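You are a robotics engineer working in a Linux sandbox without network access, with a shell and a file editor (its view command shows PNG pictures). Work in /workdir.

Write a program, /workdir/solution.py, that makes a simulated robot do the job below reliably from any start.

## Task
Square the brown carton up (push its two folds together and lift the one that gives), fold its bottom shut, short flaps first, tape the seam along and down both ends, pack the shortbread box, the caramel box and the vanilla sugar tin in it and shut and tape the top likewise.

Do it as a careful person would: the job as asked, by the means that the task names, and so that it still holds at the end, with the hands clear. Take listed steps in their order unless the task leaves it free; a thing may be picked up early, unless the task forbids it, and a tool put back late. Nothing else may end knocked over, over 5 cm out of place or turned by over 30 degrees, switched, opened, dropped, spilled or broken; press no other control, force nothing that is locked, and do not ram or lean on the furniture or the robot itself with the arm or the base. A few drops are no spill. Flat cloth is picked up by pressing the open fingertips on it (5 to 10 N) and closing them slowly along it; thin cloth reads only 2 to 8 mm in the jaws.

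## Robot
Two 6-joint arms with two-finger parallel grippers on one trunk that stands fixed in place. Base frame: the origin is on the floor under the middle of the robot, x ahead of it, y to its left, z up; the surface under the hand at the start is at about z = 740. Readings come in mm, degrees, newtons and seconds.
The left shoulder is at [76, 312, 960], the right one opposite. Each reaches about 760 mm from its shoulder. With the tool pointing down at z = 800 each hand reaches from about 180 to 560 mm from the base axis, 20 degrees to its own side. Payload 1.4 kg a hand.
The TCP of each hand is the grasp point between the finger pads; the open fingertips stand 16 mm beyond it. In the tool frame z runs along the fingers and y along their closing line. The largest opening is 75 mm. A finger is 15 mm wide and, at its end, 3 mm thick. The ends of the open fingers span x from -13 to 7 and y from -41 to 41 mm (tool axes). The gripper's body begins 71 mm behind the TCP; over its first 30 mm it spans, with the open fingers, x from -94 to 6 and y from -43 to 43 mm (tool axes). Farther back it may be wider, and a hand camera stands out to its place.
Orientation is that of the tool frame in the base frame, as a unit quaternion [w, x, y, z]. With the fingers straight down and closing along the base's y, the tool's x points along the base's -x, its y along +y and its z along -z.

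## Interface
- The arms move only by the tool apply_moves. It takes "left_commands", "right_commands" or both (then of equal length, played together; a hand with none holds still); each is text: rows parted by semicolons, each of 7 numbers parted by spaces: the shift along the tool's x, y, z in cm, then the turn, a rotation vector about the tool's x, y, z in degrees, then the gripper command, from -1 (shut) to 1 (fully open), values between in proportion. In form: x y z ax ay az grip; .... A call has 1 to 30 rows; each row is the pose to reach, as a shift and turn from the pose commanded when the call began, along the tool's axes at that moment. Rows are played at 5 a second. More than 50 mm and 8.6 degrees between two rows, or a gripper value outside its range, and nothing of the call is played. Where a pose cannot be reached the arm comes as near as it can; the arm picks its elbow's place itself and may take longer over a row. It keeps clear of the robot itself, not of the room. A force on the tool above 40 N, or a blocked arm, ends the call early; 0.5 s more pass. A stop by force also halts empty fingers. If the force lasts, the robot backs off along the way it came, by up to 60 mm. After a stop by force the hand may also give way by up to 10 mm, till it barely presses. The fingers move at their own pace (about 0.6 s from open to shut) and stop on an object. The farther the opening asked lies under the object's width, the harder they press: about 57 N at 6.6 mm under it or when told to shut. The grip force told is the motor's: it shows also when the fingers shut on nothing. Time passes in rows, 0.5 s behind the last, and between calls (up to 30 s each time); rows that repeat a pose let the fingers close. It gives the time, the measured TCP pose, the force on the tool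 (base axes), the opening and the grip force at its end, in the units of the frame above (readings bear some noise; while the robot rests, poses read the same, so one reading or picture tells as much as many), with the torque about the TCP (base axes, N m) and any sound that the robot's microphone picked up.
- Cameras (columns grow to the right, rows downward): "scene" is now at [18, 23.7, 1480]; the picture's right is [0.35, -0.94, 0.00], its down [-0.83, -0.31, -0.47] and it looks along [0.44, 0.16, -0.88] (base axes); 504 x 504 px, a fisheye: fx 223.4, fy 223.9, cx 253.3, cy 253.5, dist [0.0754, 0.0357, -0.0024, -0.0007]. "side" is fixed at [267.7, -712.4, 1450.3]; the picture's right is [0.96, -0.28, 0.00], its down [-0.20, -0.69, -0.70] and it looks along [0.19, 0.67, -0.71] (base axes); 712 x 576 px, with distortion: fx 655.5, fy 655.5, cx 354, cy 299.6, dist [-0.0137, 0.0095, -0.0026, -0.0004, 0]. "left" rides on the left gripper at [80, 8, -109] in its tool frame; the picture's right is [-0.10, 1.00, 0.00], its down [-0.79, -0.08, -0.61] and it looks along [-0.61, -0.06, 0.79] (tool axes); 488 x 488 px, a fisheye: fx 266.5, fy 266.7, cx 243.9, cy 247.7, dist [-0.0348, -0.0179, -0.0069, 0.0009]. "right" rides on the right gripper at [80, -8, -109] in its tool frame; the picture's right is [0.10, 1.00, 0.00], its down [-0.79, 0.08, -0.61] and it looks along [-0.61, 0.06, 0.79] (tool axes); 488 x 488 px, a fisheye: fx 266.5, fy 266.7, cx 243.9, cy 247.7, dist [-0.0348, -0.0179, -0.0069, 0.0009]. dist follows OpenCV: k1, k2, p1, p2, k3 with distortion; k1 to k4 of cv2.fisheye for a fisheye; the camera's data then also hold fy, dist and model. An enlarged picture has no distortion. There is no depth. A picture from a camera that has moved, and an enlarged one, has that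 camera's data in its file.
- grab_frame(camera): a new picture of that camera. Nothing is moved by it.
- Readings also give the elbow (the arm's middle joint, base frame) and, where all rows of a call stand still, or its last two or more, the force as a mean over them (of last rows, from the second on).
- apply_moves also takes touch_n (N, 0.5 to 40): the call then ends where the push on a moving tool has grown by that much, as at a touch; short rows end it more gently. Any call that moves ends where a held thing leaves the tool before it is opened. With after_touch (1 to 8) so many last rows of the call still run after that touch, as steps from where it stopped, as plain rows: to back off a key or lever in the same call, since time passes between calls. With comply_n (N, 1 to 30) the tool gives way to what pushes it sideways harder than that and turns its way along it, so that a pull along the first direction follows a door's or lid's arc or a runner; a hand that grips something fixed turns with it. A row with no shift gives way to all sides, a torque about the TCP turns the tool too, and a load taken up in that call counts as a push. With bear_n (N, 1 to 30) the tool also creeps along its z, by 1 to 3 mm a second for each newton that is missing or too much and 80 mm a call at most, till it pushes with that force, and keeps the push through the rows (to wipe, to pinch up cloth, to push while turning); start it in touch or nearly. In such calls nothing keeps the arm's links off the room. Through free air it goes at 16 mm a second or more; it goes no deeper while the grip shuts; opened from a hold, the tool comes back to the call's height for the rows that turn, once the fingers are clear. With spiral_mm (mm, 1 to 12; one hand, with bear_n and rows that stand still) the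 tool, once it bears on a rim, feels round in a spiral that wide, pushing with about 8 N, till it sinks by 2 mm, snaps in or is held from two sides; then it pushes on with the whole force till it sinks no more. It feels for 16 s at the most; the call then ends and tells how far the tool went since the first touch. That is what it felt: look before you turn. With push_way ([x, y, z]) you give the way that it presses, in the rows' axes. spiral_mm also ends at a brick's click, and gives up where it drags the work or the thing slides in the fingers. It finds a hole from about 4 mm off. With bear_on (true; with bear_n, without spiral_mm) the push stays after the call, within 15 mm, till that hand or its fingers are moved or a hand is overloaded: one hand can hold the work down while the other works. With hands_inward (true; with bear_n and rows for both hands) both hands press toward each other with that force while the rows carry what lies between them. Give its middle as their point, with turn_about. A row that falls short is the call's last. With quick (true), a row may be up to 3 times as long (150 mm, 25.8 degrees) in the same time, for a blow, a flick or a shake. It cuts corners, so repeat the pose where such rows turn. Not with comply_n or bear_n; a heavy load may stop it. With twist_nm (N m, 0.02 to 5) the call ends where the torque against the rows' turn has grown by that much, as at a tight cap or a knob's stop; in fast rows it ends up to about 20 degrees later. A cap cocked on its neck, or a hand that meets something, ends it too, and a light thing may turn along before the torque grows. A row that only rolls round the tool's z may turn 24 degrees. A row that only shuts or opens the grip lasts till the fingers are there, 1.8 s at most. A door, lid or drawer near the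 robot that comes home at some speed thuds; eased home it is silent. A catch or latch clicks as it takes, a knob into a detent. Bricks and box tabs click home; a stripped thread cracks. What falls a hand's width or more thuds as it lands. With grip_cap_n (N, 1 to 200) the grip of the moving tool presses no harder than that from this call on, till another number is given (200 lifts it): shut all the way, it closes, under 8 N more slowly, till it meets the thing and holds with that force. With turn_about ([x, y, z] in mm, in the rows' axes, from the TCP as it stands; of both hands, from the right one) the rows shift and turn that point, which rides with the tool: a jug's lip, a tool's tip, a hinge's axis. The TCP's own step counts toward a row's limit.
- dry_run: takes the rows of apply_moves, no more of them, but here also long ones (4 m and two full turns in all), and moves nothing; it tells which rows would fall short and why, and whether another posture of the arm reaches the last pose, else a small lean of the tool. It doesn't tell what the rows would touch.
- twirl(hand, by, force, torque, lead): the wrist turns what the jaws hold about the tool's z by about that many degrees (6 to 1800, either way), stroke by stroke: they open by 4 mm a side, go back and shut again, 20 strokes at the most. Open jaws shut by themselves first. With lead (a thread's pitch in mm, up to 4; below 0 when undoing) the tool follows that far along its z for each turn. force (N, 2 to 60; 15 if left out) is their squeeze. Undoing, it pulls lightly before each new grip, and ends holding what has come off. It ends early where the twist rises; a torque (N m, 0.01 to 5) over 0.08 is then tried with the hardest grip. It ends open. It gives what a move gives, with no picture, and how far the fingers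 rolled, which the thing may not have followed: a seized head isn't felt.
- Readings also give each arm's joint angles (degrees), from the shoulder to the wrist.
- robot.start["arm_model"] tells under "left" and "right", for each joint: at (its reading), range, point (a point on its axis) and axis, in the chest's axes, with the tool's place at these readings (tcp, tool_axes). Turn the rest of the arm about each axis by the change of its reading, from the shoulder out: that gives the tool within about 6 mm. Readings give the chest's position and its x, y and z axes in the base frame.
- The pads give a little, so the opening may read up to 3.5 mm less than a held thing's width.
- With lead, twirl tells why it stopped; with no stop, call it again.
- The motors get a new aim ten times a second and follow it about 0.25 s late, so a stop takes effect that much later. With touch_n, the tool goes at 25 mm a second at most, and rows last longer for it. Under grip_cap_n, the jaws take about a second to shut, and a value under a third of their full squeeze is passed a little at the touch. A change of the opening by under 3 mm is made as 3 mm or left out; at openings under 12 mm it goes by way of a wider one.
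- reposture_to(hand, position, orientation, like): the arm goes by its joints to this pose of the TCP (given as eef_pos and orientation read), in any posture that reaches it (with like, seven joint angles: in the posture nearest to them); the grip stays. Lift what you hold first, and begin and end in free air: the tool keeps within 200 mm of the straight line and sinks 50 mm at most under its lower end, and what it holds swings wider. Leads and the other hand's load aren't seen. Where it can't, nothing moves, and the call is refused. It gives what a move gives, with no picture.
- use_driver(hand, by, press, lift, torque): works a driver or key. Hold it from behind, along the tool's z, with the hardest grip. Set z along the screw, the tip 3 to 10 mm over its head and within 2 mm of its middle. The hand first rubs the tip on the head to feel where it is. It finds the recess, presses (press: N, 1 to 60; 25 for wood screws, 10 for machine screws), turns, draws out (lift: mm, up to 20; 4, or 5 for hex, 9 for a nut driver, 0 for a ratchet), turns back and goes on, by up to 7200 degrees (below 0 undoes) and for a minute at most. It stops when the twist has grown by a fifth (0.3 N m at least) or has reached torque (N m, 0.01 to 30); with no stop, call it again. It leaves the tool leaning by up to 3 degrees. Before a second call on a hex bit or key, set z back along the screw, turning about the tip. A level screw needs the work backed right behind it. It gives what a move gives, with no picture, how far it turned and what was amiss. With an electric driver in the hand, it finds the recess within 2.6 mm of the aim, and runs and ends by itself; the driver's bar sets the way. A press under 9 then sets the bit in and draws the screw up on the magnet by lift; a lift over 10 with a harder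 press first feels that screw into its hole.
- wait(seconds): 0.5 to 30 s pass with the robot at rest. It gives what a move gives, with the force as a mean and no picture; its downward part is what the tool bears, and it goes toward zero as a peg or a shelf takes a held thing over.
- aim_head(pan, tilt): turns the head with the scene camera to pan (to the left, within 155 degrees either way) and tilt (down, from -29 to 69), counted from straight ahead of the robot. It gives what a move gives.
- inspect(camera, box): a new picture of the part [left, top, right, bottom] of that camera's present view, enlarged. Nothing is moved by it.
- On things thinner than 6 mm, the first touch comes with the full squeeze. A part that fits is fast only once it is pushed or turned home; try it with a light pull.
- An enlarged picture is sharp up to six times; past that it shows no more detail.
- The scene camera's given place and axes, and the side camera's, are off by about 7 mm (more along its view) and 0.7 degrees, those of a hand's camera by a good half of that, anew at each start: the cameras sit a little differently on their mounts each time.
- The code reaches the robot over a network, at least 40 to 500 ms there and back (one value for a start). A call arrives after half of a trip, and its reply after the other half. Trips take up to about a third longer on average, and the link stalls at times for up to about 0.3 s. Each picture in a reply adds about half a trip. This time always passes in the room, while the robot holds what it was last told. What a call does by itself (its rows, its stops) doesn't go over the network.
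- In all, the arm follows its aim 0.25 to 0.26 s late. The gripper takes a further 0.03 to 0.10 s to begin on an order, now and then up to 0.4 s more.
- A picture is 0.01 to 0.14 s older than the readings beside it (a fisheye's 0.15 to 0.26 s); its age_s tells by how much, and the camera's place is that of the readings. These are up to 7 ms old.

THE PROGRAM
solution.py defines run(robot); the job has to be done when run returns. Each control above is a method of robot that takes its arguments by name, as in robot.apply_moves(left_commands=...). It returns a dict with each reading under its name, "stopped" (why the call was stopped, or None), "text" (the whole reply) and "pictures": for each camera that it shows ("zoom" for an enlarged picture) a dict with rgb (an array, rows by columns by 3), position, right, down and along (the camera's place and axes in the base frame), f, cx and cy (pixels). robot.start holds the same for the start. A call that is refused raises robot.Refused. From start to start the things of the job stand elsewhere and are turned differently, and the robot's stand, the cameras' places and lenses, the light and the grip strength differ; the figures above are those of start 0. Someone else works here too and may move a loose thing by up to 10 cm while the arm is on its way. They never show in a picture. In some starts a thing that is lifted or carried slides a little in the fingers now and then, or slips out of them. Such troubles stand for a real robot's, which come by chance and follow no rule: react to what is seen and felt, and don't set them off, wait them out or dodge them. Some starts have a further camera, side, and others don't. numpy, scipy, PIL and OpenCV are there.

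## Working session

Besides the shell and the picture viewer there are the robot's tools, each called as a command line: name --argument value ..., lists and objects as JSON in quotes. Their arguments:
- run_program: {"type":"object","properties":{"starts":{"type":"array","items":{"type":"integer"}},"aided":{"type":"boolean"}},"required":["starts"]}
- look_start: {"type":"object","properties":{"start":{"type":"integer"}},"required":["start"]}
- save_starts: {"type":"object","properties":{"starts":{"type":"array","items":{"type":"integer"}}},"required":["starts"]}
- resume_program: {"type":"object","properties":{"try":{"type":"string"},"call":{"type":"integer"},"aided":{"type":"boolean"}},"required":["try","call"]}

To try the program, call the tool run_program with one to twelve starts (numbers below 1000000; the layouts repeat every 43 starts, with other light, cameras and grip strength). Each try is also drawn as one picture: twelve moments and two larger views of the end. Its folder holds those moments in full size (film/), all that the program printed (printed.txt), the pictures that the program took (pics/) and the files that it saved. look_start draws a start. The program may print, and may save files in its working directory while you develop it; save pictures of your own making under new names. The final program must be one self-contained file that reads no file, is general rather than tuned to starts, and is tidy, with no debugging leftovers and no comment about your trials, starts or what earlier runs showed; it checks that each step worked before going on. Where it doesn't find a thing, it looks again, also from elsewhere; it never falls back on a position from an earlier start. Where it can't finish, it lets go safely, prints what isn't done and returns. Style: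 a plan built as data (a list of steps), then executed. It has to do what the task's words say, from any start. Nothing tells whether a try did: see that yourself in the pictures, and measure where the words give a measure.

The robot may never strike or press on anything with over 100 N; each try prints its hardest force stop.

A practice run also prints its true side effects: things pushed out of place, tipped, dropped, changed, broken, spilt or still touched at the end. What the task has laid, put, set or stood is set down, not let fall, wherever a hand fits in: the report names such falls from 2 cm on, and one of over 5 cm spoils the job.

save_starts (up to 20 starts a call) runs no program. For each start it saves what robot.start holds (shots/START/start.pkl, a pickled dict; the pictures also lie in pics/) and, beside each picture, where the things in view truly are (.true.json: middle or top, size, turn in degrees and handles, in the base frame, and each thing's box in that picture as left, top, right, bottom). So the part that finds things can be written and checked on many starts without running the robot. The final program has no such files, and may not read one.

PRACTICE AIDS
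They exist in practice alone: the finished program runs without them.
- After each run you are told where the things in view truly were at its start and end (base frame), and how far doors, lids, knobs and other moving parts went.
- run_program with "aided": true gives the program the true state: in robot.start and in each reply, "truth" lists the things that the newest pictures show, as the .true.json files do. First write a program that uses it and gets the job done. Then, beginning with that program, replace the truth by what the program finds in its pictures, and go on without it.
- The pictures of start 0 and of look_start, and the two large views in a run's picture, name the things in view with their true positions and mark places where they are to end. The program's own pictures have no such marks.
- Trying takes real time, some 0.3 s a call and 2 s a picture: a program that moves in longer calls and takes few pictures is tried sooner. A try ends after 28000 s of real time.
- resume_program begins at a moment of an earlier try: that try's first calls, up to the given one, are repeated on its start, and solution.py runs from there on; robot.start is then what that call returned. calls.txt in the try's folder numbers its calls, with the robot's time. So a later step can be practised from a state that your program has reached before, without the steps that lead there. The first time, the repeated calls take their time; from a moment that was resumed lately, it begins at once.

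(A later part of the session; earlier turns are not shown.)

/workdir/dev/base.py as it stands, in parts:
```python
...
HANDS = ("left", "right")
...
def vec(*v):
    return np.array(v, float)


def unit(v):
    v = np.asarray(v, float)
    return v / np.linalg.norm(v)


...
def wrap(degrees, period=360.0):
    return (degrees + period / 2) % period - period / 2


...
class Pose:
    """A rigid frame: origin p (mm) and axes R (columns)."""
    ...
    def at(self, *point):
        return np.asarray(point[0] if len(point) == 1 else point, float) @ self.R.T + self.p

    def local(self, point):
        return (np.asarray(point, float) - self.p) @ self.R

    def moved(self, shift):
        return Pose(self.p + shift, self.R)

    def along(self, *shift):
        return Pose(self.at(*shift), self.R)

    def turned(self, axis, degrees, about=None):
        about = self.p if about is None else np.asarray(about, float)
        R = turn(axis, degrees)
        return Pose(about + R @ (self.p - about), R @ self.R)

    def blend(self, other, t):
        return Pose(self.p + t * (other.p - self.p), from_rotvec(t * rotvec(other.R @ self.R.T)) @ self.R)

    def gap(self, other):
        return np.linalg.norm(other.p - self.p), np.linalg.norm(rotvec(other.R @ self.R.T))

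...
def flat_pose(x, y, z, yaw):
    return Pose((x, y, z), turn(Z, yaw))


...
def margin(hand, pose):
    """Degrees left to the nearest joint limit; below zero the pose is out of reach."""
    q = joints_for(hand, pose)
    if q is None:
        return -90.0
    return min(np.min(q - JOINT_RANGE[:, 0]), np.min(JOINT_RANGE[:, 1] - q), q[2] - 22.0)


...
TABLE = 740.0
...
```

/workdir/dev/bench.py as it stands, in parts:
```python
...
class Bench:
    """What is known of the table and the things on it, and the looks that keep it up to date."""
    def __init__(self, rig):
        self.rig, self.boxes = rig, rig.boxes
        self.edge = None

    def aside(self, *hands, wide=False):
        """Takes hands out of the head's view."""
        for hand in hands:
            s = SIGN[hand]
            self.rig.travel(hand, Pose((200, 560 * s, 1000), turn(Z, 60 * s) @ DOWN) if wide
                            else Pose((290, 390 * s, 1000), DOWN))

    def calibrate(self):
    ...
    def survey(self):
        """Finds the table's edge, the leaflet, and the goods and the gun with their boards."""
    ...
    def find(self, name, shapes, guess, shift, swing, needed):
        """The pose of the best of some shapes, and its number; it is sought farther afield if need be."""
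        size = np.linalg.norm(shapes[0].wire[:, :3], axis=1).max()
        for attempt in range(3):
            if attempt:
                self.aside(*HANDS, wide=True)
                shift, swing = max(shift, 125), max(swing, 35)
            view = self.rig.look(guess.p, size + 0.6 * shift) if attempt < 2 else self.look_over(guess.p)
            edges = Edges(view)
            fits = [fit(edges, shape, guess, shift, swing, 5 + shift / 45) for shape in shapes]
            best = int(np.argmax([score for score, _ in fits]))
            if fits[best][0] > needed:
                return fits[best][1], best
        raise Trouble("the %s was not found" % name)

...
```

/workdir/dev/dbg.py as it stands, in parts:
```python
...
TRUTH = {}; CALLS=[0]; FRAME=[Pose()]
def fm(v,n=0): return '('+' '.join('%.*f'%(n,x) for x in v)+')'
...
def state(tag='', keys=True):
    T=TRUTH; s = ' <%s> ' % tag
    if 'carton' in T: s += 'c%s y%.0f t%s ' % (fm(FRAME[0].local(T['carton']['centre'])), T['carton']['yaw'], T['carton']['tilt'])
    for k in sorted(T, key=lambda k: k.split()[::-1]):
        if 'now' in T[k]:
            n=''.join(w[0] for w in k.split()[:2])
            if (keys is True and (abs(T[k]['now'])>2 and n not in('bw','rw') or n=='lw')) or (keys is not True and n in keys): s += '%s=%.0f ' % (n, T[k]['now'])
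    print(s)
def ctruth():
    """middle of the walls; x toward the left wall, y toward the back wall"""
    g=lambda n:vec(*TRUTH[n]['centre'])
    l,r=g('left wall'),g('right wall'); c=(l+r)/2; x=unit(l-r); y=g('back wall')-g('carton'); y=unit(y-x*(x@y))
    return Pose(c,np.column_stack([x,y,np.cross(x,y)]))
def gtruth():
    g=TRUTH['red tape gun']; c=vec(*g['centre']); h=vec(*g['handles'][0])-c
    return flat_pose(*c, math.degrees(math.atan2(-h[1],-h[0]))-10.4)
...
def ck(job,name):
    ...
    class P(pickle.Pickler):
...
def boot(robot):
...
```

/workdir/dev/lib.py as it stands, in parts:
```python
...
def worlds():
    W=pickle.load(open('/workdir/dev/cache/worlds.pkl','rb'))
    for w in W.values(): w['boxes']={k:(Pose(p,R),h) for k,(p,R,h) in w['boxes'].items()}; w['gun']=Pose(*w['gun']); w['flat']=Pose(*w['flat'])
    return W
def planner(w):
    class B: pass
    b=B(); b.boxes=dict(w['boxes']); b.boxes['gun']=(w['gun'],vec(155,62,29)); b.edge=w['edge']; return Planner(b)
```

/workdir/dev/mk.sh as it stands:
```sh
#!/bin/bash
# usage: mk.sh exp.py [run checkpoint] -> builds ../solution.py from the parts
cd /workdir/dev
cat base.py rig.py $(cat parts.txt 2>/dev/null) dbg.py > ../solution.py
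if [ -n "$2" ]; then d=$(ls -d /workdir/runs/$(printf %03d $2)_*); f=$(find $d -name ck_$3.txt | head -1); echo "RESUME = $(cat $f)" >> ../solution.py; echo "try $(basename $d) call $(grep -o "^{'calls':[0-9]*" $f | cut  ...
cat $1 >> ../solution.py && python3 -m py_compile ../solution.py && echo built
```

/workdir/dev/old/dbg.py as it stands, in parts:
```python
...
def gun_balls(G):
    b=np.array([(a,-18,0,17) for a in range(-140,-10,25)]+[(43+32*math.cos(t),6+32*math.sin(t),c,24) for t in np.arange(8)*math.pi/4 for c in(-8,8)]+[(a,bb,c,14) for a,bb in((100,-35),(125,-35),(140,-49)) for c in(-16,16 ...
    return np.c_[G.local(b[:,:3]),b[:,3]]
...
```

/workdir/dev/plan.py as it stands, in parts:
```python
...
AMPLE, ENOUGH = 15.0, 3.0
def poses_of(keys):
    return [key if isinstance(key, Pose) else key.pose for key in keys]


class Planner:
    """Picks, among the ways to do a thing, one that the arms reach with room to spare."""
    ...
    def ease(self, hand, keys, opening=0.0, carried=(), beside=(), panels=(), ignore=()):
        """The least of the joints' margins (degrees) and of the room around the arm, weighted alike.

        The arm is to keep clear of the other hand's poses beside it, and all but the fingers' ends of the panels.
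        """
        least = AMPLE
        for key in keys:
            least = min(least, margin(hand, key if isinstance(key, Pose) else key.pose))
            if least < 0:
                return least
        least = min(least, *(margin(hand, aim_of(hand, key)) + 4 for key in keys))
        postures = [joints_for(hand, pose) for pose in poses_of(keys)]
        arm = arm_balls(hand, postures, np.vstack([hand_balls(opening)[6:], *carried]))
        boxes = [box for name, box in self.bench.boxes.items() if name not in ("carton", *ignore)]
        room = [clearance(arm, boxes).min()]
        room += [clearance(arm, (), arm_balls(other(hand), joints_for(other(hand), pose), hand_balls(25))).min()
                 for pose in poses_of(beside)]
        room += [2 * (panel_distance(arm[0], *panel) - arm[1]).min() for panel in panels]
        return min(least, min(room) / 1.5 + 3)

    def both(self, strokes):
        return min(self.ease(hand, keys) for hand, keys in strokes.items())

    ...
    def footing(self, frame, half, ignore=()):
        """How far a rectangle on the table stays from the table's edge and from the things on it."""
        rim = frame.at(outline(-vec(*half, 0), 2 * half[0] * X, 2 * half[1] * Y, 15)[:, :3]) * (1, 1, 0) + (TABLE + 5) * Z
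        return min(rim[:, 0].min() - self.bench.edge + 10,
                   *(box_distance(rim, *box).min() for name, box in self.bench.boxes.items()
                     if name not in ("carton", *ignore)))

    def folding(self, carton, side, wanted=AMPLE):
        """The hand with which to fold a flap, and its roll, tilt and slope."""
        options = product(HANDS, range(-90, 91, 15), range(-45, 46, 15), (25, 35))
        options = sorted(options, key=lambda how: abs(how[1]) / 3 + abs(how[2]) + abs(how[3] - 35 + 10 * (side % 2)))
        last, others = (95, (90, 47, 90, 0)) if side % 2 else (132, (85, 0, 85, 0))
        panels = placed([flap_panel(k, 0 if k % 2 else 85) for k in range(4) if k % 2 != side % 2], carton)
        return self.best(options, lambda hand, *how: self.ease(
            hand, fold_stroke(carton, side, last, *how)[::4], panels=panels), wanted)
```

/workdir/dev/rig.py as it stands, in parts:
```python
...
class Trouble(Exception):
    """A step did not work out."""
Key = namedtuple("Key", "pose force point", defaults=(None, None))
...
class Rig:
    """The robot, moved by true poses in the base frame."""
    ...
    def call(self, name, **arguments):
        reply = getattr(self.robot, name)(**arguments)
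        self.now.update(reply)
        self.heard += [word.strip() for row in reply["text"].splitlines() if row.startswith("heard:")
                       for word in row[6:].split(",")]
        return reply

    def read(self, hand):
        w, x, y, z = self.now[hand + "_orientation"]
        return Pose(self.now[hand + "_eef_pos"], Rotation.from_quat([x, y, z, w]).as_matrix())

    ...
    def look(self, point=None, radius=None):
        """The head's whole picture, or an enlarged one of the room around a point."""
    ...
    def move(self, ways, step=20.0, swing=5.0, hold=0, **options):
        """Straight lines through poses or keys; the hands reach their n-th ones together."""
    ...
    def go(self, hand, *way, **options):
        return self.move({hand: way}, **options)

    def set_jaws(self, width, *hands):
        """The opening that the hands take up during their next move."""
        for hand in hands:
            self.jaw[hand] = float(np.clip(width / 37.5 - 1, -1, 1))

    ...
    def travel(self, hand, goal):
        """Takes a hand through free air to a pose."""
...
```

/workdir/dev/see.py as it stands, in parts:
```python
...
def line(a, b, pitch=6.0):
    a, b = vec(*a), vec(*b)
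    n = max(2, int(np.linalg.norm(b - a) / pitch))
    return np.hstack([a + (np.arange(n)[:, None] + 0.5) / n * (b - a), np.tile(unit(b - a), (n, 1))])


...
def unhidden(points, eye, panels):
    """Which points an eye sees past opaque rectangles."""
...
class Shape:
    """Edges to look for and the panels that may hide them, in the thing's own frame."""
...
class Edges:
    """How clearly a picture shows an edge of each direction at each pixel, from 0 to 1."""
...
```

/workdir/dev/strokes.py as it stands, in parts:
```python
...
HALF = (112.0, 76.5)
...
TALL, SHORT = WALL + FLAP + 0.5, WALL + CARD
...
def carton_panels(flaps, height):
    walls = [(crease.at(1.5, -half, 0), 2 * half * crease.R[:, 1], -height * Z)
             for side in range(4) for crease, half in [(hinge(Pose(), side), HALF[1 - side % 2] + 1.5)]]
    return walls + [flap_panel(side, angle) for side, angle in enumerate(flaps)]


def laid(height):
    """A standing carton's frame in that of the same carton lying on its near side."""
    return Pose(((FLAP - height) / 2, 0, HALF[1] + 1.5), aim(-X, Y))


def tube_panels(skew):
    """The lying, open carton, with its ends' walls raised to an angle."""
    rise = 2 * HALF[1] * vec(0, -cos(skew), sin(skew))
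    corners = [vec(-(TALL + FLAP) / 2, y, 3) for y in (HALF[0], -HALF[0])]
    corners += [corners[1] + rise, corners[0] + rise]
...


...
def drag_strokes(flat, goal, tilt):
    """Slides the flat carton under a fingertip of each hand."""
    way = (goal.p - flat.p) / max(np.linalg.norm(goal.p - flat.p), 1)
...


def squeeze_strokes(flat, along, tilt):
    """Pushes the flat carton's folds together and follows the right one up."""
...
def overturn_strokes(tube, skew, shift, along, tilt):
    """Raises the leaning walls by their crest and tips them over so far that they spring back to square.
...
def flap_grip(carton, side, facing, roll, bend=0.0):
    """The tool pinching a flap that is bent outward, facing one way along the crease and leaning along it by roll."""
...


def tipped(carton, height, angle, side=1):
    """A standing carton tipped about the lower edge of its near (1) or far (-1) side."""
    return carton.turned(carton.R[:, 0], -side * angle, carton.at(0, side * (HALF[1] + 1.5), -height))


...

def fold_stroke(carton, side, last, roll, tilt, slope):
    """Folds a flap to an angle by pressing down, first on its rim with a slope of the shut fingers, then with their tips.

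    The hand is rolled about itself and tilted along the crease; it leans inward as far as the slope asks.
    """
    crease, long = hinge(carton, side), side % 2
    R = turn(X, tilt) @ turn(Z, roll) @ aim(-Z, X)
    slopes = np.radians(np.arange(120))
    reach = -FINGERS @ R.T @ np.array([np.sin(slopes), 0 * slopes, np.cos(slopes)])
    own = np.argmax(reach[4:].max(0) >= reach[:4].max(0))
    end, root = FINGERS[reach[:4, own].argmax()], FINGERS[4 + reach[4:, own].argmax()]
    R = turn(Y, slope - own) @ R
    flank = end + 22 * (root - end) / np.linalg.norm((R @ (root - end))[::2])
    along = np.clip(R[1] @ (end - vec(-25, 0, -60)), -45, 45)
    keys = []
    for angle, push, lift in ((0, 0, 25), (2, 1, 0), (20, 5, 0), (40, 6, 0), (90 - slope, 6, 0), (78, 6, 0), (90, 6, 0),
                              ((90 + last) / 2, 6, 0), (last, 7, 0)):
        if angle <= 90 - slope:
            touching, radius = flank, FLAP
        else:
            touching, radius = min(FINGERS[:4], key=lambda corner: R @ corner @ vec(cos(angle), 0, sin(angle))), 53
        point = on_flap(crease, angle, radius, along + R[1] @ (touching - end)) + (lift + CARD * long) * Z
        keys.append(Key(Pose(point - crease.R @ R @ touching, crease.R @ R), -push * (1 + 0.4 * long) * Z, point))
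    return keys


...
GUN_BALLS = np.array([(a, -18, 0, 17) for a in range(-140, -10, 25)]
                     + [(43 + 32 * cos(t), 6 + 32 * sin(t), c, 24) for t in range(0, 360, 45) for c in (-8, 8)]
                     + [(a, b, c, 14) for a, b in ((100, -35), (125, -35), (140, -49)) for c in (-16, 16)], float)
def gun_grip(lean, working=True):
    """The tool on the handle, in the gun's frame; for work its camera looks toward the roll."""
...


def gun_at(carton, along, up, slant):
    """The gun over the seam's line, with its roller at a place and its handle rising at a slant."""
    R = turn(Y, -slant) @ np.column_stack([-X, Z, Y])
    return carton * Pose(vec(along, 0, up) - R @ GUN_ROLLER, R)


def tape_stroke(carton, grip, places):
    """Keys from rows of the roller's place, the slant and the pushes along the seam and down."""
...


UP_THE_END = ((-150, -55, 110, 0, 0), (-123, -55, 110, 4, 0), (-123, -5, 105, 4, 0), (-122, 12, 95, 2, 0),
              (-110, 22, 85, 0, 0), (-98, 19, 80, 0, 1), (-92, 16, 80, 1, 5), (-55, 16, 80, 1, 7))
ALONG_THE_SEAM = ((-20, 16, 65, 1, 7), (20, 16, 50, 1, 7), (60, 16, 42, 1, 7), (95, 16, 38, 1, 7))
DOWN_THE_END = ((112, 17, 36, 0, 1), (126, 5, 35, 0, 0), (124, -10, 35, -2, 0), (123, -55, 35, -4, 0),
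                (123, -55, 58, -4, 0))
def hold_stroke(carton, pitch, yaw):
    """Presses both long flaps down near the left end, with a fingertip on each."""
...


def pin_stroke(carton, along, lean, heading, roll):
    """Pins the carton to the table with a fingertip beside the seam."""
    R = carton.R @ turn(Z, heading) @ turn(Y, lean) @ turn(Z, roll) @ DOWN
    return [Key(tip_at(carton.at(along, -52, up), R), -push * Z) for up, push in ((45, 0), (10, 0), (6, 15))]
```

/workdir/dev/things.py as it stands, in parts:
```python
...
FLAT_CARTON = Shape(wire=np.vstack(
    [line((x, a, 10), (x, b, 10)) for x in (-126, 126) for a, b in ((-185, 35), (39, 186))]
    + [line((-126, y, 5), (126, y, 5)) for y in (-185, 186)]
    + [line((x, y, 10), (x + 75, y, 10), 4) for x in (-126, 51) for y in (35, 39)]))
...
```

```bash
cd /workdir/dev; python3 - <<'E'
s=open('plan.py').read()
s=s.replace('''        last, others = (95, (90, 47, 90, 0)) if side % 2 else (132, (85, 0, 85, 0))
''','''        last = 95 if side % 2 else 132
''')
s+='''
    def taping(self, carton, wanted=AMPLE):
        """The ease of the whole run with the gun, the lean of the grip on it, and how the left hand holds and pins."""
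        def running(lean):
            return self.ease("right", tape_stroke(carton, gun_grip(lean), UP_THE_END + ALONG_THE_SEAM + DOWN_THE_END),
                             22, gun_balls(gun_grip(lean)), ignore=["gun"])

        def helping(stroke, places):
            ease = self.ease("left", stroke[::2], ignore=["gun"])
            return ease if ease < 0 else min(ease, self.ease(
                "right", tape_stroke(carton, grip, places), 22, gun_balls(grip), stroke[-1:], ignore=["gun"]))

        least, (lean,) = self.best([(15,), (25,), (5,), (35,)], running, wanted)
        if least < ENOUGH:
            return least, None
        grip = gun_grip(lean)
        held, hold = self.best(product((60, 70, 50), (0, -20, 20)),
                               lambda *how: helping(hold_stroke(carton, *how), UP_THE_END[::7]), wanted)
        pinned, pin = self.best(product((215, 320, 180, 260), (75, 45, 100, 20), (60, 72, 48), (-25, -40)),
                                lambda *how: helping(pin_stroke(carton, *how), DOWN_THE_END[::2]), wanted)
        return min(least, held, pinned), (lean, hold, pin)

    def sealing(self, carton, wanted):
        least = self.taping(carton, wanted)[0]
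        for side in range(4):
            least = min(least, self.folding(carton, side, wanted)[0]) if least > ENOUGH else least
        return least

    def sealing_place(self, height):
        """A free place where all flaps can be folded and taped."""
        usual = flat_pose(430, -175, TABLE + height, 115)
        places = [flat_pose(x, y, TABLE + height, heading) for x in range(340, 520, 20) for y in range(-270, -90, 20)
                  for heading in (105, 115, 125)]
        places = [(place, self.footing(place, vec(*HALF) + 2))
                  for place in sorted(places, key=lambda place: np.dot(usual.gap(place), (1, 3)))]
        ease, (place, _) = self.best([(place, room) for place, room in places if room > 10][:80],
                                     lambda place, room: min(self.sealing(place, 12), room / 2), 12)
        if ease < 0:
            raise Trouble("there is no place to seal the carton at")
        return place

    def squeezing(self, flat):
        """How easily the flat carton is squeezed where it lies, and where and with what tilt the fingers do it."""
        ease, how = self.best(product((0, -25, 25), (15, 25, 5, 35)), lambda *how: self.both(squeeze_strokes(flat, *how)))
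        left, right = (self.footing(flat.along(how[0], y, 0), (25, 2)) for y in (112, -265))
        return min(ease, left - 6, right - 14, self.footing(flat.along(0, -75, 0), (126, 186)) + 30), how

    def overturning(self, tube, skew):
        def judge(*how):
            strokes, _, over = overturn_strokes(tube, skew, *how)
            return min(self.both(strokes), self.ease("right", over))

        return self.best(product((100, 65, 35), (0, -25, 25), (15, 25, 5, 35)), judge)

    def pinching(self, grips, path):
        """The hand and the grip on a flap with which the carton can be taken along a path of its poses."""
        def judge(hand, *how):
            return self.ease(hand, pinch_stroke(path(how[-1]), *how), 30)

        return self.best([(hand, *how) for how in grips for hand in HANDS], judge, 10)
'''
open('plan.py','w').write(s)

s=open('strokes.py').read()
a=s.index('def tipped'); b=s.index('def fold_stroke')
s=s[:a]+'''def pinch_stroke(path, side, facing, roll, bend):
    """Comes on to a flap, pinches it and carries the carton along a path of its poses."""
    grip = flap_grip(Pose(), side, facing, roll)
    reaching = path[0] * Pose(grip.p, flap_grip(Pose(), side, facing, roll, bend).R)
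    return [reaching.moved(55 * path[0].R[:, 2]), reaching, flap_grip(path[0], side, facing, roll, bend),
            *(pose * grip for pose in path[1:]), (path[-1] * grip).moved(55 * Z)]


def tipped(carton, height, angle, side=1):
    """A standing carton tipped about the lower edge of its near (1) or far (-1) side."""
    return carton.turned(carton.R[:, 0], -side * angle, carton.at(0, side * (HALF[1] + 1.5), -height))


def raising(lying, goal, height, start):
    """The carton's poses from lying, by way of being tipped up by an angle, to standing at the goal."""
    risen = tipped(lying * laid(height), height, -90)
    return [tipped(risen.blend(goal, share), height, 90 - angle).moved(lift * Z) for angle, share, lift in (
        (0, 0, 0), (start, 0, 0), (45 + start / 4, 0.35, 5), (70, 0.7, 14), (90, 1, 14), (90, 1, -3))]


def shifting(carton, goal):
    return [carton, carton.moved(12 * Z), carton.blend(goal, 0.5).moved(12 * Z), goal.moved(12 * Z), goal.moved(-3 * Z)]


'''+s[b:]
s=s.replace('def pin_stroke(carton, along, lean, heading, roll):','def pin_stroke(carton, roll, along, lean, heading):').replace('carton.at(along, -52, up)','carton.at(along, -56, up)')
s=s.replace('''def gun_at(''','''def gun_balls(grip):
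    return [np.column_stack([grip.local(GUN_BALLS[:, :3]), GUN_BALLS[:, 3]])]


def gun_at(''')
open('strokes.py','w').write(s)

s=open('bench.py').read()
s=s.replace('''        self.edge = None
''','''        self.edge, self.edges = None, None
        self.carton, self.height, self.flaps, self.skew = None, TALL, [0.0] * 4, 0.0
''')
s=s.replace('''            edges = Edges(view)
            fits = [fit(edges, shape, guess, shift, swing, 5 + shift / 45) for shape in shapes]''','''            self.edges = Edges(view)
            fits = [fit(self.edges, shape, guess, shift, swing, 5 + shift / 45) for shape in shapes]''')
s+='''
    def note_carton(self, pose, panels):
        corners = np.array([corner + a * u + b * v for corner, u, v in panels for a in (0, 1) for b in (0, 1)])
        low, high = corners.min(0), corners.max(0)
        self.carton, self.boxes["carton"] = pose, (pose.along(*(low + high) / 2), (high - low) / 2)
        return pose

    def find_flat(self):
        """The flat carton, by the middle of the wall that stays on the table."""
        known = self.carton is not None
        guess = self.carton.along(0, -75, 0) if known else flat_pose(410, -150, TABLE, -5)
        pose = self.find("flat carton", [FLAT_CARTON], guess, *((20, 8) if known else (140, 35)), 0.35)[0]
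        return self.note_carton(pose.along(0, 75, 0), tube_panels(2))

    def find_tube(self, skews=None, shift=20):
        """The lying, opened carton; its skew is one of some, or as it was."""
        skews = [self.skew] if skews is None else list(skews)
        pose, best = self.find("lying carton", [Shape(tube_panels(skew)) for skew in skews], self.carton, shift, 10, 0.3)
        self.skew = skews[best]
        return self.note_carton(pose, tube_panels(self.skew))

    def find_carton(self, shift=20):
        """The standing carton, with its flaps as they are known to be."""
        panels = carton_panels(self.flaps, self.height)
        return self.note_carton(self.find("carton", [Shape(panels)], self.carton, shift, shift / 2, 0.3)[0], panels)

    def measure_flap(self, side, angles):
        """Finds which of some angles a flap has come to rest at."""
        def score(angle):
            panels = carton_panels([angle if k == side else self.flaps[k] for k in range(4)], self.height)
            corner, u, v = panels[4 + side]
            wire = np.vstack([line(corner + v, corner + u + v, 4), line(corner, corner + v, 4), line(corner + u, corner + u + v, 4)])
            wire = wire[unhidden(wire[:, :3], self.carton.local(self.edges.view.pose.p), panels)]
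            return self.edges.at(self.carton.at(wire[:, :3]), wire[:, 3:] @ self.carton.R.T, 1.5) if len(wire) else 0.0

        self.find_carton()
        self.flaps[side] = max(angles, key=score)
        return self.flaps[side]
'''
open('bench.py','w').write(s)
E
cat > job.py <<'E'


# ---------------------------------------------------------------- the steps

class Job:
    def __init__(self, robot):
        self.rig = Rig(robot)
        self.bench = Bench(self.rig)
        self.planner = Planner(self.bench)

    def approach(self, look, plan):
        """Takes hands to where their strokes begin, and anew if the thing has been moved meanwhile."""
        pose = look()
        for attempt in range(4):
            planned, strokes = pose, plan(pose)
            for confirmed in (False, True):
                for hand, keys in strokes.items():
                    self.rig.travel(hand, poses_of(keys)[0])
                if confirmed:
                    return strokes
                pose = look()
                if np.any(np.array(planned.gap(pose)) > (5, 3)):
                    break
        raise Trouble("the thing does not stay in its place")

    def make_room(self):
        """Slides the flat carton to where a finger fits beside each of its folds."""
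        rig, bench = self.rig, self.bench
        shifts = sorted(product(range(-60, 61, 20), range(-48, 49, 8)), key=np.linalg.norm)
        for attempt in range(3):
            flat = bench.find_flat()
            shift = self.planner.best(shifts, lambda x, y: self.planner.squeezing(flat.along(x, y, 0))[0], 8 - 3 * attempt)[1]
            if not any(shift):
                return
            goal = flat.along(*shift, 0)
            rig.set_jaws(0, *HANDS)
            rig.move(self.approach(bench.find_flat, lambda flat: drag_strokes(flat, goal, 20)), step=8)
            bench.carton = goal
            bench.aside(*HANDS)

    def squeeze(self):
        rig, bench = self.rig, self.bench
        rig.set_jaws(0, *HANDS)
        rig.move(self.approach(bench.find_flat, lambda flat: squeeze_strokes(flat, *self.planner.squeezing(flat)[1])), step=9)
        bench.note_carton(bench.carton, tube_panels(45))
        bench.aside(*HANDS)
        bench.find_tube((2, *range(18, 66, 4)))
        if bench.skew < 15:
            raise Trouble("the carton has stayed flat")

    def square(self):
        rig, bench = self.rig, self.bench

        def plan(tube):
            self.how = self.planner.overturning(tube, bench.skew)[1]
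            return overturn_strokes(tube, bench.skew, *self.how)[0]

        rig.move(self.approach(bench.find_tube, plan), step=9)
        _, away, over = overturn_strokes(bench.carton, bench.skew, *self.how)
        rig.go("left", away, away.pose.moved(130 * Z + 60 * Y))
        rig.go("right", *over, step=9)
        bench.note_carton(bench.carton.along(0, -self.how[0], 0), tube_panels(90))
        bench.aside(*HANDS)
        bench.find_tube(range(66, 112, 4), 30)

    def carry(self, look, grips, path):
        """Pinches a flap and takes the carton along a path that depends on its pose and on the flap's bend."""
        rig = self.rig

        def plan(pose):
            ease, (hand, *how) = self.planner.pinching(grips, lambda bend: path(pose, bend))
            if ease < 0:
                raise Trouble("no flap is within reach")
            rig.set_jaws(45 + how[-1] / 2, hand)
            return {hand: pinch_stroke(path(pose, how[-1]), *how)}

        (hand, keys), = self.approach(look, plan).items()
        rig.go(hand, keys[1], step=12)
        rig.set_jaws(0, hand)
        rig.go(hand, keys[2], hold=5, step=6)
        rig.go(hand, *keys[3:-1], step=14, hold=1)
        rig.grip(hand, 30)
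        rig.go(hand, keys[-1])
        return hand

    def stand_up(self):
        bench = self.bench
        goal = self.planner.sealing_place(bench.height)
        grips = [(3, facing, roll * way, bend) for bend in (15, 30, 42) for roll in (35, 20, 50, 0)
                 for facing in (1, -1) for way in (1, -1)]
        hand = self.carry(bench.find_tube, grips, lambda lying, bend: raising(lying, goal, bench.height, 20 + bend / 3))
        bench.note_carton(goal, carton_panels(bench.flaps, bench.height))
        bench.aside(hand)
        bench.find_carton(30)

    def fold(self, side, last):
        rig, bench = self.rig, self.bench

        def plan(carton):
            hand, *how = self.planner.folding(carton, side)[1]
            rig.set_jaws(0, hand)
            return {hand: fold_stroke(carton, side, last, *how)}

        (hand, keys), = self.approach(bench.find_carton, plan).items()
        rig.go(hand, *keys[1:], step=7)
        state('bent')
        if side % 2 == 0:
            rig.call("wait", seconds=20)
        rig.go(hand, *poses_of(keys[6:2:-1]), keys[3].pose.moved(45 * Z), step=12)
        bench.flaps[side] = 47 if side % 2 else 85
        bench.aside(hand)
        return bench.measure_flap(side, range(-6, 112, 3))
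E
cat >> dbg.py <<'E'
def struth(H):
    c=ctruth(); x=c.R[:,0]*(1 if c.R[1,0]>0 else -1)
    return flat_pose(*c.p[:2],740+H,math.degrees(math.atan2(x[1],x[0])))
_find=Bench.find; _fit=fit; SC=[]; QUIET=[False]
def fit(*a,**k):
    r=_fit(*a,**k); SC.append(r[0]); return r
def _f(self,name,shapes,guess,shift,swing,needed):
    SC.clear(); P,k=_find(self,name,shapes,guess,shift,swing,needed); T=None
    try:
        if name=='carton': T=struth(self.height)
        elif 'carton' in name:
            c=TRUTH['carton']; T=flat_pose(*c['centre'][:2],740,wrap(c['yaw']+90,180))
            if 'flat' in name: T=T.along(0,-75,0)
        elif name=='tape gun': T=gtruth()
        elif name in TRUTH: T=flat_pose(*TRUTH[name]['centre'],TRUTH[name]['yaw'])
    except KeyError: pass
    if not QUIET[0] or len(SC)>len(shapes): print('  see %s %s sc %.2f%s k%d'%(name[:9],fm([*P.p[:2],P.yaw]),max(SC[-len(shapes):]),' (retry %.2f)'%max(SC[:len(shapes)]) if len(SC)>len(shapes) else '',k), '' if T is None else 'err '+fm([*(P.p-T.p)[:2],wrap(P.yaw-T.yaw,180)],1))
    return P,k
Bench.find=_f
def spy(cls,name):
    f=getattr(cls,name); depth=spy.depth
    def g(self,*a,**k):
        depth[0]+=1
        try: r=f(self,*a,**k)
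        finally: depth[0]-=1
        if depth[0]==0 and not QUIET[0]: print('  plan',name,('%.0f'%r[0],r[1]) if isinstance(r,tuple) else r)
        return r
    setattr(cls,name,g)
spy.depth=[0]
for n in('folding','taping','sealing_place','overturning','pinching'): spy(Planner,n)
E
cat > e.py <<'E'
def run(robot):
    job=boot(robot); rig,b=job.rig,job.bench
    QUIET[0]=True; b.calibrate(); b.survey(); ck(job,'seen'); QUIET[0]=False
    job.make_room(); print(job.planner.squeezing(b.carton)); job.squeeze(); state('squeezed %d'%b.skew); ck(job,'squeezed')
    job.square(); state('square %d'%b.skew); ck(job,'square')
    job.stand_up(); state('stood'); ck(job,'stood')
    for k,last in ((0,130),(2,130),(1,95),(3,95)):
        state('flap %d'%job.fold(k,last)); ck(job,'f%d'%k)
E
cat > t.py <<'E'
from lib import *
from multiprocessing import Pool
W=worlds()
def one(s):
    w=W[s]; P=planner(w); t=time.time(); flat=w['flat']; o='%d '%s
    shifts = sorted(product(range(-60, 61, 20), range(-48, 49, 8)), key=np.linalg.norm)
    e,sh=P.best(shifts, lambda x, y: P.squeezing(flat.along(x, y, 0))[0], 8); flat=flat.along(*sh,0)
    o+='drag %s %.0f %s'%(sh,e,P.squeezing(flat)[1]); e,how=P.overturning(flat,32); o+=' over %.0f %s'%(e,how)
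    tube=flat.along(0,-how[0],0)
    for H in (TALL,SHORT):
        G=P.sealing_place(H); o+=' | G %.0f %.0f %.0f e%.0f'%(*G.p[:2],G.yaw,P.sealing(G,15))
        if H==TALL:
            grips = [(3, facing, roll * way, bend) for bend in (15, 30, 42) for roll in (35, 20, 50, 0) for facing in (1, -1) for way in (1, -1)]
            e,how=P.pinching(grips,lambda bend: raising(tube,G,H,20+bend/3)); o+=' raise %.0f %s'%(e,how)
    return o+' %.0fs'%(time.time()-t)
for o in Pool(2).map(one,list(W)): print(o)
E
python3 t.py
```

```text
0 drag (0, 0) 15 (0, 15) over 15 (100, 0, 15) | G 420 -170 115 e15 raise 7 ('left', 3, 1, -50, 30) | G 420 -170 115 e15 1s
1 drag (0, 0) 15 (0, 15) over 6 (100, -25, 35) | G 420 -170 115 e15 raise 7 ('left', 3, 1, -50, 15) | G 420 -170 115 e15 1s
2 drag (0, 16) 4 (25, 35) over 3 (100, 25, 25) | G 420 -170 115 e15 raise -0 ('right', 3, -1, -50, 15) | G 420 -170 115 e15 12s
4 drag (0, 0) 15 (0, 15) over 15 (100, 0, 15) | G 440 -170 115 e14 raise -0 ('right', 3, 1, -20, 30) | G 440 -170 115 e15 1s
5 drag (0, 0) 10 (-25, 35) over 10 (100, -25, 35) | G 440 -170 115 e14 raise -0 ('right', 3, 1, 50, 30) | G 440 -170 115 e15 2s
6 drag (0, -16) 9 (0, 15) over 8 (100, 25, 5) | G 440 -170 115 e14 raise -1 ('right', 3, 1, -35, 30) | G 440 -170 115 e15 2s
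7 drag (0, 0) 15 (0, 15) over 15 (100, 0, 35) | G 420 -170 115 e15 raise 7 ('left', 3, 1, -50, 30) | G 420 -170 115 e15 1s
9 drag (20, 0) 9 (25, 5) over 7 (100, 25, 5) | G 380 -250 115 e15 raise -2 ('right', 3, -1, 20, 15) | G 380 -190 105 e12 19s
13 drag (0, 24) 14 (25, 15) over 15 (100, 25, 15) | G 440 -170 115 e14 raise -0 ('left', 3, -1, -20, 15) | G 440 -170 115 e15 3s
14 drag (0, 0) 10 (0, 15) over 9 (100, 25, 35) | G 400 -130 115 e11 raise 3 ('left', 3, 1, -50, 42) | G 420 -130 115 e15 4s
16 drag (0, 0) 15 (0, 25) over 15 (100, 0, 25) | G 440 -170 115 e14 raise -0 ('right', 3, 1, 0, 30) | G 440 -170 115 e15 1s
```

```bash
cd /workdir/dev; python3 - <<'E'
s=open('plan.py').read()
a=s.index('    def pinching')
s=s[:a]+'''    def shifting(self, carton, goal):
        """The hand, and its grip on an upright flap, that carries the standing carton to a place."""
        options = product((0, 2, 1, 3), (25, -25, 40, -40, 10, -10, 55, -55), (1, -1), HANDS)
        return self.best(options, lambda side, roll, facing, hand: self.ease(
            hand, pinch_stroke(shifting(carton, goal), side, facing, roll), 30), 10)

    def raising(self, lying, height, goal):
        """The hand, its grip on the upper flap and the place, near a goal, with which to stand the carton up."""
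        def keys(place, *grip):
            return pinch_stroke(raising(lying, place, height, 20 + grip[2] / 3), 3, *grip)

        def judge(place, sag, hand, *grip):
            ease = self.ease(hand, keys(place, *grip, sag)[3:], 30)
            return min(ease, starts[(hand, *grip)]) - sag / 12

        starts = {(hand, *grip): self.ease(hand, keys(goal, *grip)[:3], 50) - grip[2] / 15
                  for hand in HANDS for grip in product((1, -1), range(-50, 51, 10), (15, 28, 40))}
        grips = sorted(starts, key=starts.get, reverse=True)
        grips = [grip for grip in grips if starts[grip] > min(6, starts[grips[0]] - 2)][:16]
        places = [flat_pose(x, y, TABLE + height, heading) for x in range(290, 460, 25) for y in range(-280, 30, 35)
                  for heading in (80, 95, 110)]
        places = [place for place in sorted(places, key=lambda place: np.dot(goal.gap(place), (1, 2)))
                  if self.footing(place, vec(*HALF) + 2) > 14]
        return self.best([(place, sag, *grip) for sag in (0, 12, 22) for place in [goal] + places[:70] for grip in grips],
                         judge, 6)
'''
open('plan.py','w').write(s)
s=open('strokes.py').read()
a=s.index('def pinch_stroke'); b=s.index('def tipped')
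s=s[:a]+'''def pinch_stroke(path, side, facing, roll, bend=0.0, sag=0.0):
    """Comes on to a flap, pinches it and carries the carton along a path of its poses.

    To spare the wrist, the flap may be bent outward at the start and inward at the end.
    """
    reaching = Pose(flap_grip(path[0], side, facing, roll).p, flap_grip(path[0], side, facing, roll, bend).R)
    bends = np.r_[bend, np.interp(range(1, len(path)), (1, len(path) - 2), (0, -sag))]
    keys = [flap_grip(pose, side, facing, roll, angle) for pose, angle in zip(path, bends)]
    return [reaching.moved(50 * path[0].R[:, 2]), reaching, *keys[:-1], Key(keys[-1], -(1 + sag / 10) * Z),
            keys[-1].moved(45 * unit(Z - keys[-1].R[:, 2]))]


'''+s[b:]
s=s.replace("(90, 1, 14), (90, 1, -3))]","(90, 1, 12), (90, 1, -1))]").replace("goal.moved(-3 * Z)]","goal.moved(-Z)]")
open('strokes.py','w').write(s)
E
cat > t.py <<'E'
from lib import *
from multiprocessing import Pool
W=worlds()
D={2:(0,16),6:(0,-16),9:(20,0),13:(0,24)}
def one(s):
    w=W[s]; P=planner(w); t=time.time(); flat=w['flat'].along(*D.get(s,(0,0)),0); o='%d '%s
    G=P.sealing_place(TALL); o+='G %.0f %.0f %.0f'%(*G.p[:2],G.yaw)
    for sh in (100,40):
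        tube=flat.along(0,-sh,0)
        e,how=P.raising(tube,TALL,G); o+=' | raise %.0f (%.0f %.0f %.0f) %s'%(e,*how[0].p[:2],how[0].yaw,how[1:])
        e,how=P.shifting(how[0],G); o+=' shift %.0f'%(e)
    return o+' %.0fs'%(time.time()-t)
for o in Pool(2).map(one,list(W)): print(o)
E
python3 t.py
```

```text
0 G 420 -170 115 | raise 12 (420 -170 115) (0, 'left', 1, -50, 40) shift 15 | raise 12 (420 -170 115) (0, 'left', 1, -50, 40) shift 15 1s
1 G 420 -170 115 | raise 13 (420 -170 115) (0, 'left', 1, -50, 28) shift 15 | raise 13 (420 -170 115) (0, 'left', 1, -50, 28) shift 15 1s
2 G 420 -170 115 | raise -1 (340 -210 110) (0, 'right', -1, -50, 15) shift 15 | raise -2 (390 -175 110) (0, 'right', -1, 10, 15) shift 15 4s
4 G 440 -170 115 | raise 7 (440 -105 110) (0, 'left', 1, -50, 15) shift 15 | raise 13 (440 -140 110) (0, 'left', 1, -50, 28) shift 15 1s
5 G 440 -170 115 | raise 13 (440 -170 115) (0, 'left', 1, -50, 28) shift 15 | raise 13 (440 -170 115) (0, 'left', 1, -50, 28) shift 15 1s
6 G 440 -170 115 | raise 10 (440 -140 110) (0, 'left', 1, -50, 28) shift 15 | raise 10 (440 -170 115) (0, 'left', 1, -50, 28) shift 15 1s
7 G 420 -170 115 | raise 10 (420 -170 115) (0, 'left', 1, -50, 40) shift 15 | raise 12 (420 -170 115) (0, 'left', 1, -50, 40) shift 15 1s
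9 G 380 -250 115 | raise -1 (340 -245 110) (0, 'right', -1, 10, 15) shift 15 | raise -1 (380 -250 115) (0, 'right', 1, -20, 15) shift 15 10s
13 G 440 -170 115 | raise 13 (415 -140 110) (0, 'left', 1, -50, 28) shift 15 | raise 13 (415 -175 110) (0, 'left', 1, -50, 28) shift 15 1s
14 G 400 -130 115 | raise 3 (390 -35 80) (0, 'left', -1, -50, 28) shift 15 | raise 5 (390 -35 80) (0, 'left', -1, -50, 28) shift 15 4s
16 G 440 -170 115 | raise 13 (415 -140 110) (0, 'left', 1, -50, 28) shift 15 | raise 13 (415 -175 110) (0, 'left', 1, -50, 28) shift 15 1s
```

```bash
cd /workdir/dev; cat > t.py <<'E'
from lib import *
W=worlds()
D={2:(0,16),6:(0,-16),9:(20,0),13:(0,24),14:(0,0)}
for s in (2,9,14):
    w=W[s]; P=planner(w); flat=w['flat'].along(*D.get(s,(0,0)),0); G=P.sealing_place(TALL)
    for dx,dy,dh in ((0,-100,0),(0,-35,0),(40,-35,0),(20,-60,-20),(20,-60,20)):
        tube=flat.along(dx,dy,0).turned(Z,dh); R=[]
        for hand in HANDS:
          for grip in product((1,-1),range(-70,71,10),(15,28,40,50)):
            K=pinch_stroke(raising(tube,G,TALL,20+grip[2]/3),3,*grip)[:3]
            R.append((round(P.ease(hand,K,50)),round(min(margin(hand,k) for k in K)),hand[0],grip))
        R.sort(key=lambda r:-r[0]+r[3][2]/10); print(s,dx,dy,dh,'foot %.0f'%P.footing(tube,(126,114)),R[:4])
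E
python3 t.py
```

```text
2 0 -100 0 foot 39 [(0, 0, 'r', (-1, -50, 15)), (-1, -4, 'r', (1, -60, 15)), (0, -4, 'r', (-1, -60, 28)), (0, -29, 'r', (-1, 40, 28))]
2 0 -35 0 foot 42 [(0, 0, 'l', (-1, -70, 15)), (0, 0, 'r', (1, -40, 15)), (0, 0, 'l', (-1, -50, 28)), (-1, -1, 'r', (-1, 20, 28))]
2 40 -35 0 foot 42 [(11, 11, 'r', (1, 70, 50)), (10, 14, 'r', (-1, -40, 50)), (9, 45, 'l', (1, -60, 50)), (9, 26, 'r', (-1, -30, 50))]
2 20 -60 -20 foot 34 [(11, 11, 'l', (-1, -60, 28)), (11, 11, 'l', (-1, -50, 28)), (10, 10, 'l', (-1, -70, 28)), (10, 10, 'l', (-1, -40, 28))]
2 20 -60 20 foot 38 [(15, 17, 'r', (1, 60, 28)), (15, 22, 'r', (1, 60, 40)), (14, 23, 'r', (1, 50, 40)), (15, 20, 'r', (1, 60, 50))]
9 0 -100 0 foot 15 [(4, 4, 'r', (1, 70, 15)), (3, 10, 'r', (1, 70, 28)), (0, -5, 'r', (1, -70, 15)), (0, -51, 'r', (-1, 10, 15))]
9 0 -35 0 foot 1 [(-1, -1, 'r', (1, -50, 15)), (-1, -48, 'r', (1, -20, 15)), (-2, -2, 'l', (-1, -70, 15)), (-1, -6, 'r', (-1, 20, 28))]
9 40 -35 0 foot -3 [(13, 13, 'r', (1, 70, 50)), (11, 14, 'r', (1, 60, 40)), (11, 11, 'r', (1, 70, 40)), (9, 9, 'r', (1, 60, 28))]
9 20 -60 -20 foot 5 [(0, -3, 'r', (1, -30, 15)), (-1, -1, 'l', (1, -70, 15)), (-1, -1, 'l', (-1, -60, 15)), (0, 0, 'l', (-1, -40, 28))]
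9 20 -60 20 foot -7 [(15, 20, 'r', (1, 40, 28)), (15, 19, 'r', (1, 50, 28)), (15, 25, 'r', (1, 30, 40)), (15, 28, 'r', (1, 40, 40))]
14 0 -100 0 foot 37 [(5, 8, 'l', (-1, -50, 28)), (4, 6, 'l', (-1, -60, 28)), (5, 20, 'l', (1, -70, 50)), (5, 16, 'r', (-1, -20, 50))]
14 0 -35 0 foot 50 [(11, 21, 'r', (-1, -10, 50)), (10, 11, 'l', (1, -70, 50)), (10, 13, 'l', (1, -60, 50)), (10, 17, 'l', (1, -50, 50))]
14 40 -35 0 foot 51 [(14, 14, 'l', (-1, -50, 28)), (14, 24, 'r', (-1, -10, 28)), (14, 26, 'r', (-1, 0, 28)), (15, 15, 'l', (1, -70, 40))]
14 20 -60 -20 foot 47 [(15, 15, 'l', (-1, -60, 15)), (15, 16, 'l', (1, -70, 28)), (15, 23, 'l', (-1, -60, 28)), (15, 24, 'l', (-1, -50, 28))]
14 20 -60 20 foot 71 [(15, 44, 'l', (1, -10, 50)), (15, 25, 'l', (1, 0, 50)), (14, 48, 'l', (1, -40, 50)), (14, 57, 'l', (1, -30, 50))]
```

```bash
cd /workdir/dev; python3 - <<'E'
s=open('plan.py').read()
s=s.replace('''        least = AMPLE
        for key in keys:
            least = min(least, margin(hand, key if isinstance(key, Pose) else key.pose))
            if least < 0:
                return least
''','''        least = AMPLE
        for pose in poses_of(keys):
            least = min(least, margin(hand, pose))
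            if least < 0:
                return -50.0
''')
open('plan.py','w').write(s)
E
cat > e.py <<'E'
def run(robot):
    job=boot(robot); rig,b=job.rig,job.bench
    QUIET[0]=True; b.calibrate(); b.survey(); ck(job,'seen'); QUIET[0]=False
    job.make_room(); print(job.planner.squeezing(b.carton)); job.squeeze(); state('squeezed %d'%b.skew); ck(job,'squeezed')
    job.square(); state('square %d'%b.skew); ck(job,'square')
E
./mk.sh e.py
```

```text
built
```

run_program --starts '[13,2]' --aided true

```text
start 13: the program crashed; ended at 0 s after 0 calls; force stops 0; side effects: none; picture: runs/056_start13/film.png
truly, at the start (base frame, mm): brown carton middle [491.0, -152.0, 742.0], turned -84.0 degrees; shortbread box middle [628.0, 208.0, 769.0], turned 116.0 degrees; brown carton inside top [447.0, -157.0, 818.0], turned -84.0 degrees; caramel box middle [535.0, 159.0, 766.0], turned 121.0 degrees; vanilla sugar tin middle [437.0, 118.0, 768.0], turned 125.0 degrees; brown carton left bottom flap middle [403.0, -126.0, 748.0], turned to 0.0 degrees (shut 90.0, open 0.0); brown carton front bottom flap middle [403.0, -161.0, 742.0], turned to 0.0 degrees (shut 90.0, open 0.0); brown carton left wall middle [488.0, -117.0, 748.0], turned to 2.0 degrees (shut 90.0, open 0.0); brown carton back bottom flap middle [418.0, -310.0, 751.0], turned to 0.0 degrees (shut 90.0, open 0.0); brown carton right bottom flap middle [425.0, -345.0, 744.0], turned to -0.0 degrees (shut 90.0, open 0.0); brown carton back wall middle [506.0, -301.0, 751.0], turned to 178.0 degrees (shut 90.0, open 0.0); brown carton left top flap middle [572.0, -109.0, 748.0], turned to 0.0 degrees (shut 90.0, open 0.0); brown carton front top flap middle [580.0, -143.0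, 742.0], turned to 0.0 degrees (shut 90.0, open 0.0); brown carton right wall middle [510.0, -337.0, 744.0], turned to 2.0 degrees (shut 90.0, open 0.0)
truly, at the end (base frame, mm): brown carton middle [491.0, -152.0, 742.0], turned -84.0 degrees; shortbread box middle [628.0, 208.0, 769.0], turned 116.0 degrees; brown carton inside top [447.0, -157.0, 818.0], turned -84.0 degrees; caramel box middle [535.0, 159.0, 766.0], turned 121.0 degrees; vanilla sugar tin middle [437.0, 118.0, 768.0], turned 125.0 degrees; brown carton left bottom flap middle [403.0, -126.0, 748.0], turned to 0.0 degrees (shut 90.0, open 0.0); brown carton front bottom flap middle [403.0, -161.0, 742.0], turned to 0.0 degrees (shut 90.0, open 0.0); brown carton left wall middle [488.0, -117.0, 748.0], turned to 2.0 degrees (shut 90.0, open 0.0); brown carton back bottom flap middle [418.0, -310.0, 751.0], turned to 0.0 degrees (shut 90.0, open 0.0); brown carton right bottom flap middle [425.0, -345.0, 744.0], turned to -0.0 degrees (shut 90.0, open 0.0); brown carton back wall middle [506.0, -301.0, 751.0], turned to 178.0 degrees (shut 90.0, open 0.0); brown carton left top flap middle [572.0, -109.0, 748.0], turned to 0.0 degrees (shut 90.0, open 0.0); brown carton front top flap middle [580.0, -143.0, 742.0], turned to 0.0 degrees (shut 90.0, open 0.0); brown carton right wall middle [510.0, -337.0, 744.0], turned to 2.0 degrees (shut 90.0, open 0.0)
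truly, parts that move: brown carton left bottom flap turns from 90 (shut) to 0 (open) degrees: 0 at the start, 0 to 0 on the way, 0 at the end; brown carton front bottom flap turns from 90 (shut) to 0 (open) degrees: 0 at the start, 0 to 0 on the way, 0 at the end; brown carton left wall turns from 90 (shut) to 0 (open) degrees: 2 at the start, 2 to 2 on the way, 2 at the end; brown carton back bottom flap turns from 90 (shut) to 0 (open) degrees: 0 at the start, 0 to 0 on the way, 0 at the end; brown carton right bottom flap turns from 90 (shut) to 0 (open) degrees: -0 at the start, -0 to -0 on the way, -0 at the end; brown carton back wall turns from 90 (shut) to 0 (open) degrees: 178 at the start, 178 to 178 on the way, 178 at the end; brown carton left top flap turns from 90 (shut) to 0 (open) degrees: 0 at the start, 0 to 0 on the way, 0 at the end; brown carton front top flap turns from 90 (shut) to 0 (open) degrees: 0 at the start, 0 to 0 on the way, 0 at the end
Traceback (most recent call last):
  File "solution.py", line 1573, in <module>
    for n in('folding','taping','sealing_place','overturning','pinching'): spy(Planner,n)
                                                                           ~~~^^^^^^^^^^^
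  File "solution.py", line 1564, in spy
    f=getattr(cls,name); depth=spy.depth
AttributeError: type object 'Planner' has no attribute 'pinching'

start 2: the program crashed; ended at 0 s after 0 calls; force stops 0; side effects: none; picture: runs/056_start2/film.png
truly, at the start (base frame, mm): brown carton middle [352.0, -149.0, 742.0], turned -92.0 degrees; shortbread box middle [535.0, 68.0, 769.0], turned 85.0 degrees; brown carton inside top [307.0, -147.0, 818.0], turned -92.0 degrees; caramel box middle [430.0, 73.0, 766.0], turned 90.0 degrees; vanilla sugar tin middle [325.0, 89.0, 768.0], turned 94.0 degrees; brown carton left bottom flap middle [268.0, -110.0, 748.0], turned to 0.0 degrees (shut 90.0, open 0.0); brown carton front bottom flap middle [263.0, -145.0, 742.0], turned to 0.0 degrees (shut 90.0, open 0.0); brown carton left wall middle [353.0, -114.0, 748.0], turned to 2.0 degrees (shut 90.0, open 0.0); brown carton back bottom flap middle [257.0, -295.0, 751.0], turned to 0.0 degrees (shut 90.0, open 0.0); brown carton back wall middle [345.0, -299.0, 751.0], turned to 178.0 degrees (shut 90.0, open 0.0); brown carton left top flap middle [438.0, -117.0, 748.0], turned to 0.0 degrees (shut 90.0, open 0.0); brown carton front top flap middle [441.0, -153.0, 742.0], turned to 0.0 degrees (shut 90.0, open 0.0); brown carton back top flap middle [434.0, -302.0, 751.0], turned to 0.0 degrees (shut 90.0, open 0.0); sweets board middle [430.0, 73.0, 744.0], turned 90.0 degrees; red tape gun middle [343.0, -512.0, 778.0], turned 4.0 degrees
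truly, at the end (base frame, mm): brown carton middle [352.0, -149.0, 742.0], turned -92.0 degrees; shortbread box middle [535.0, 68.0, 769.0], turned 85.0 degrees; brown carton inside top [307.0, -147.0, 818.0], turned -92.0 degrees; caramel box middle [430.0, 73.0, 766.0], turned 90.0 degrees; vanilla sugar tin middle [325.0, 89.0, 768.0], turned 94.0 degrees; brown carton left bottom flap middle [268.0, -110.0, 748.0], turned to 0.0 degrees (shut 90.0, open 0.0); brown carton front bottom flap middle [263.0, -145.0, 742.0], turned to 0.0 degrees (shut 90.0, open 0.0); brown carton left wall middle [353.0, -114.0, 748.0], turned to 2.0 degrees (shut 90.0, open 0.0); brown carton back bottom flap middle [257.0, -295.0, 751.0], turned to 0.0 degrees (shut 90.0, open 0.0); brown carton back wall middle [345.0, -299.0, 751.0], turned to 178.0 degrees (shut 90.0, open 0.0); brown carton left top flap middle [438.0, -117.0, 748.0], turned to 0.0 degrees (shut 90.0, open 0.0); brown carton front top flap middle [441.0, -153.0, 742.0], turned to 0.0 degrees (shut 90.0, open 0.0); brown carton back top flap middle [434.0, -302.0, 751.0], turned to 0.0 degrees (shut 90.0, open 0.0); sweets board middle [430.0, 73.0, 744.0], turned 90.0 degrees; red tape gun middle [343.0, -512.0, 778.0], turned 4.0 degrees
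truly, parts that move: brown carton left bottom flap turns from 90 (shut) to 0 (open) degrees: 0 at the start, 0 to 0 on the way, 0 at the end; brown carton front bottom flap turns from 90 (shut) to 0 (open) degrees: 0 at the start, 0 to 0 on the way, 0 at the end; brown carton left wall turns from 90 (shut) to 0 (open) degrees: 2 at the start, 2 to 2 on the way, 2 at the end; brown carton back bottom flap turns from 90 (shut) to 0 (open) degrees: 0 at the start, 0 to 0 on the way, 0 at the end; brown carton back wall turns from 90 (shut) to 0 (open) degrees: 178 at the start, 178 to 178 on the way, 178 at the end; brown carton left top flap turns from 90 (shut) to 0 (open) degrees: 0 at the start, 0 to 0 on the way, 0 at the end; brown carton front top flap turns from 90 (shut) to 0 (open) degrees: 0 at the start, 0 to 0 on the way, 0 at the end; brown carton back top flap turns from 90 (shut) to 0 (open) degrees: 0 at the start, 0 to 0 on the way, 0 at the end
Traceback (most recent call last):
  File "solution.py", line 1573, in <module>
    for n in('folding','taping','sealing_place','overturning','pinching'): spy(Planner,n)
                                                                           ~~~^^^^^^^^^^^
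  File "solution.py", line 1564, in spy
    f=getattr(cls,name); depth=spy.depth
AttributeError: type object 'Planner' has no attribute 'pinching'
```

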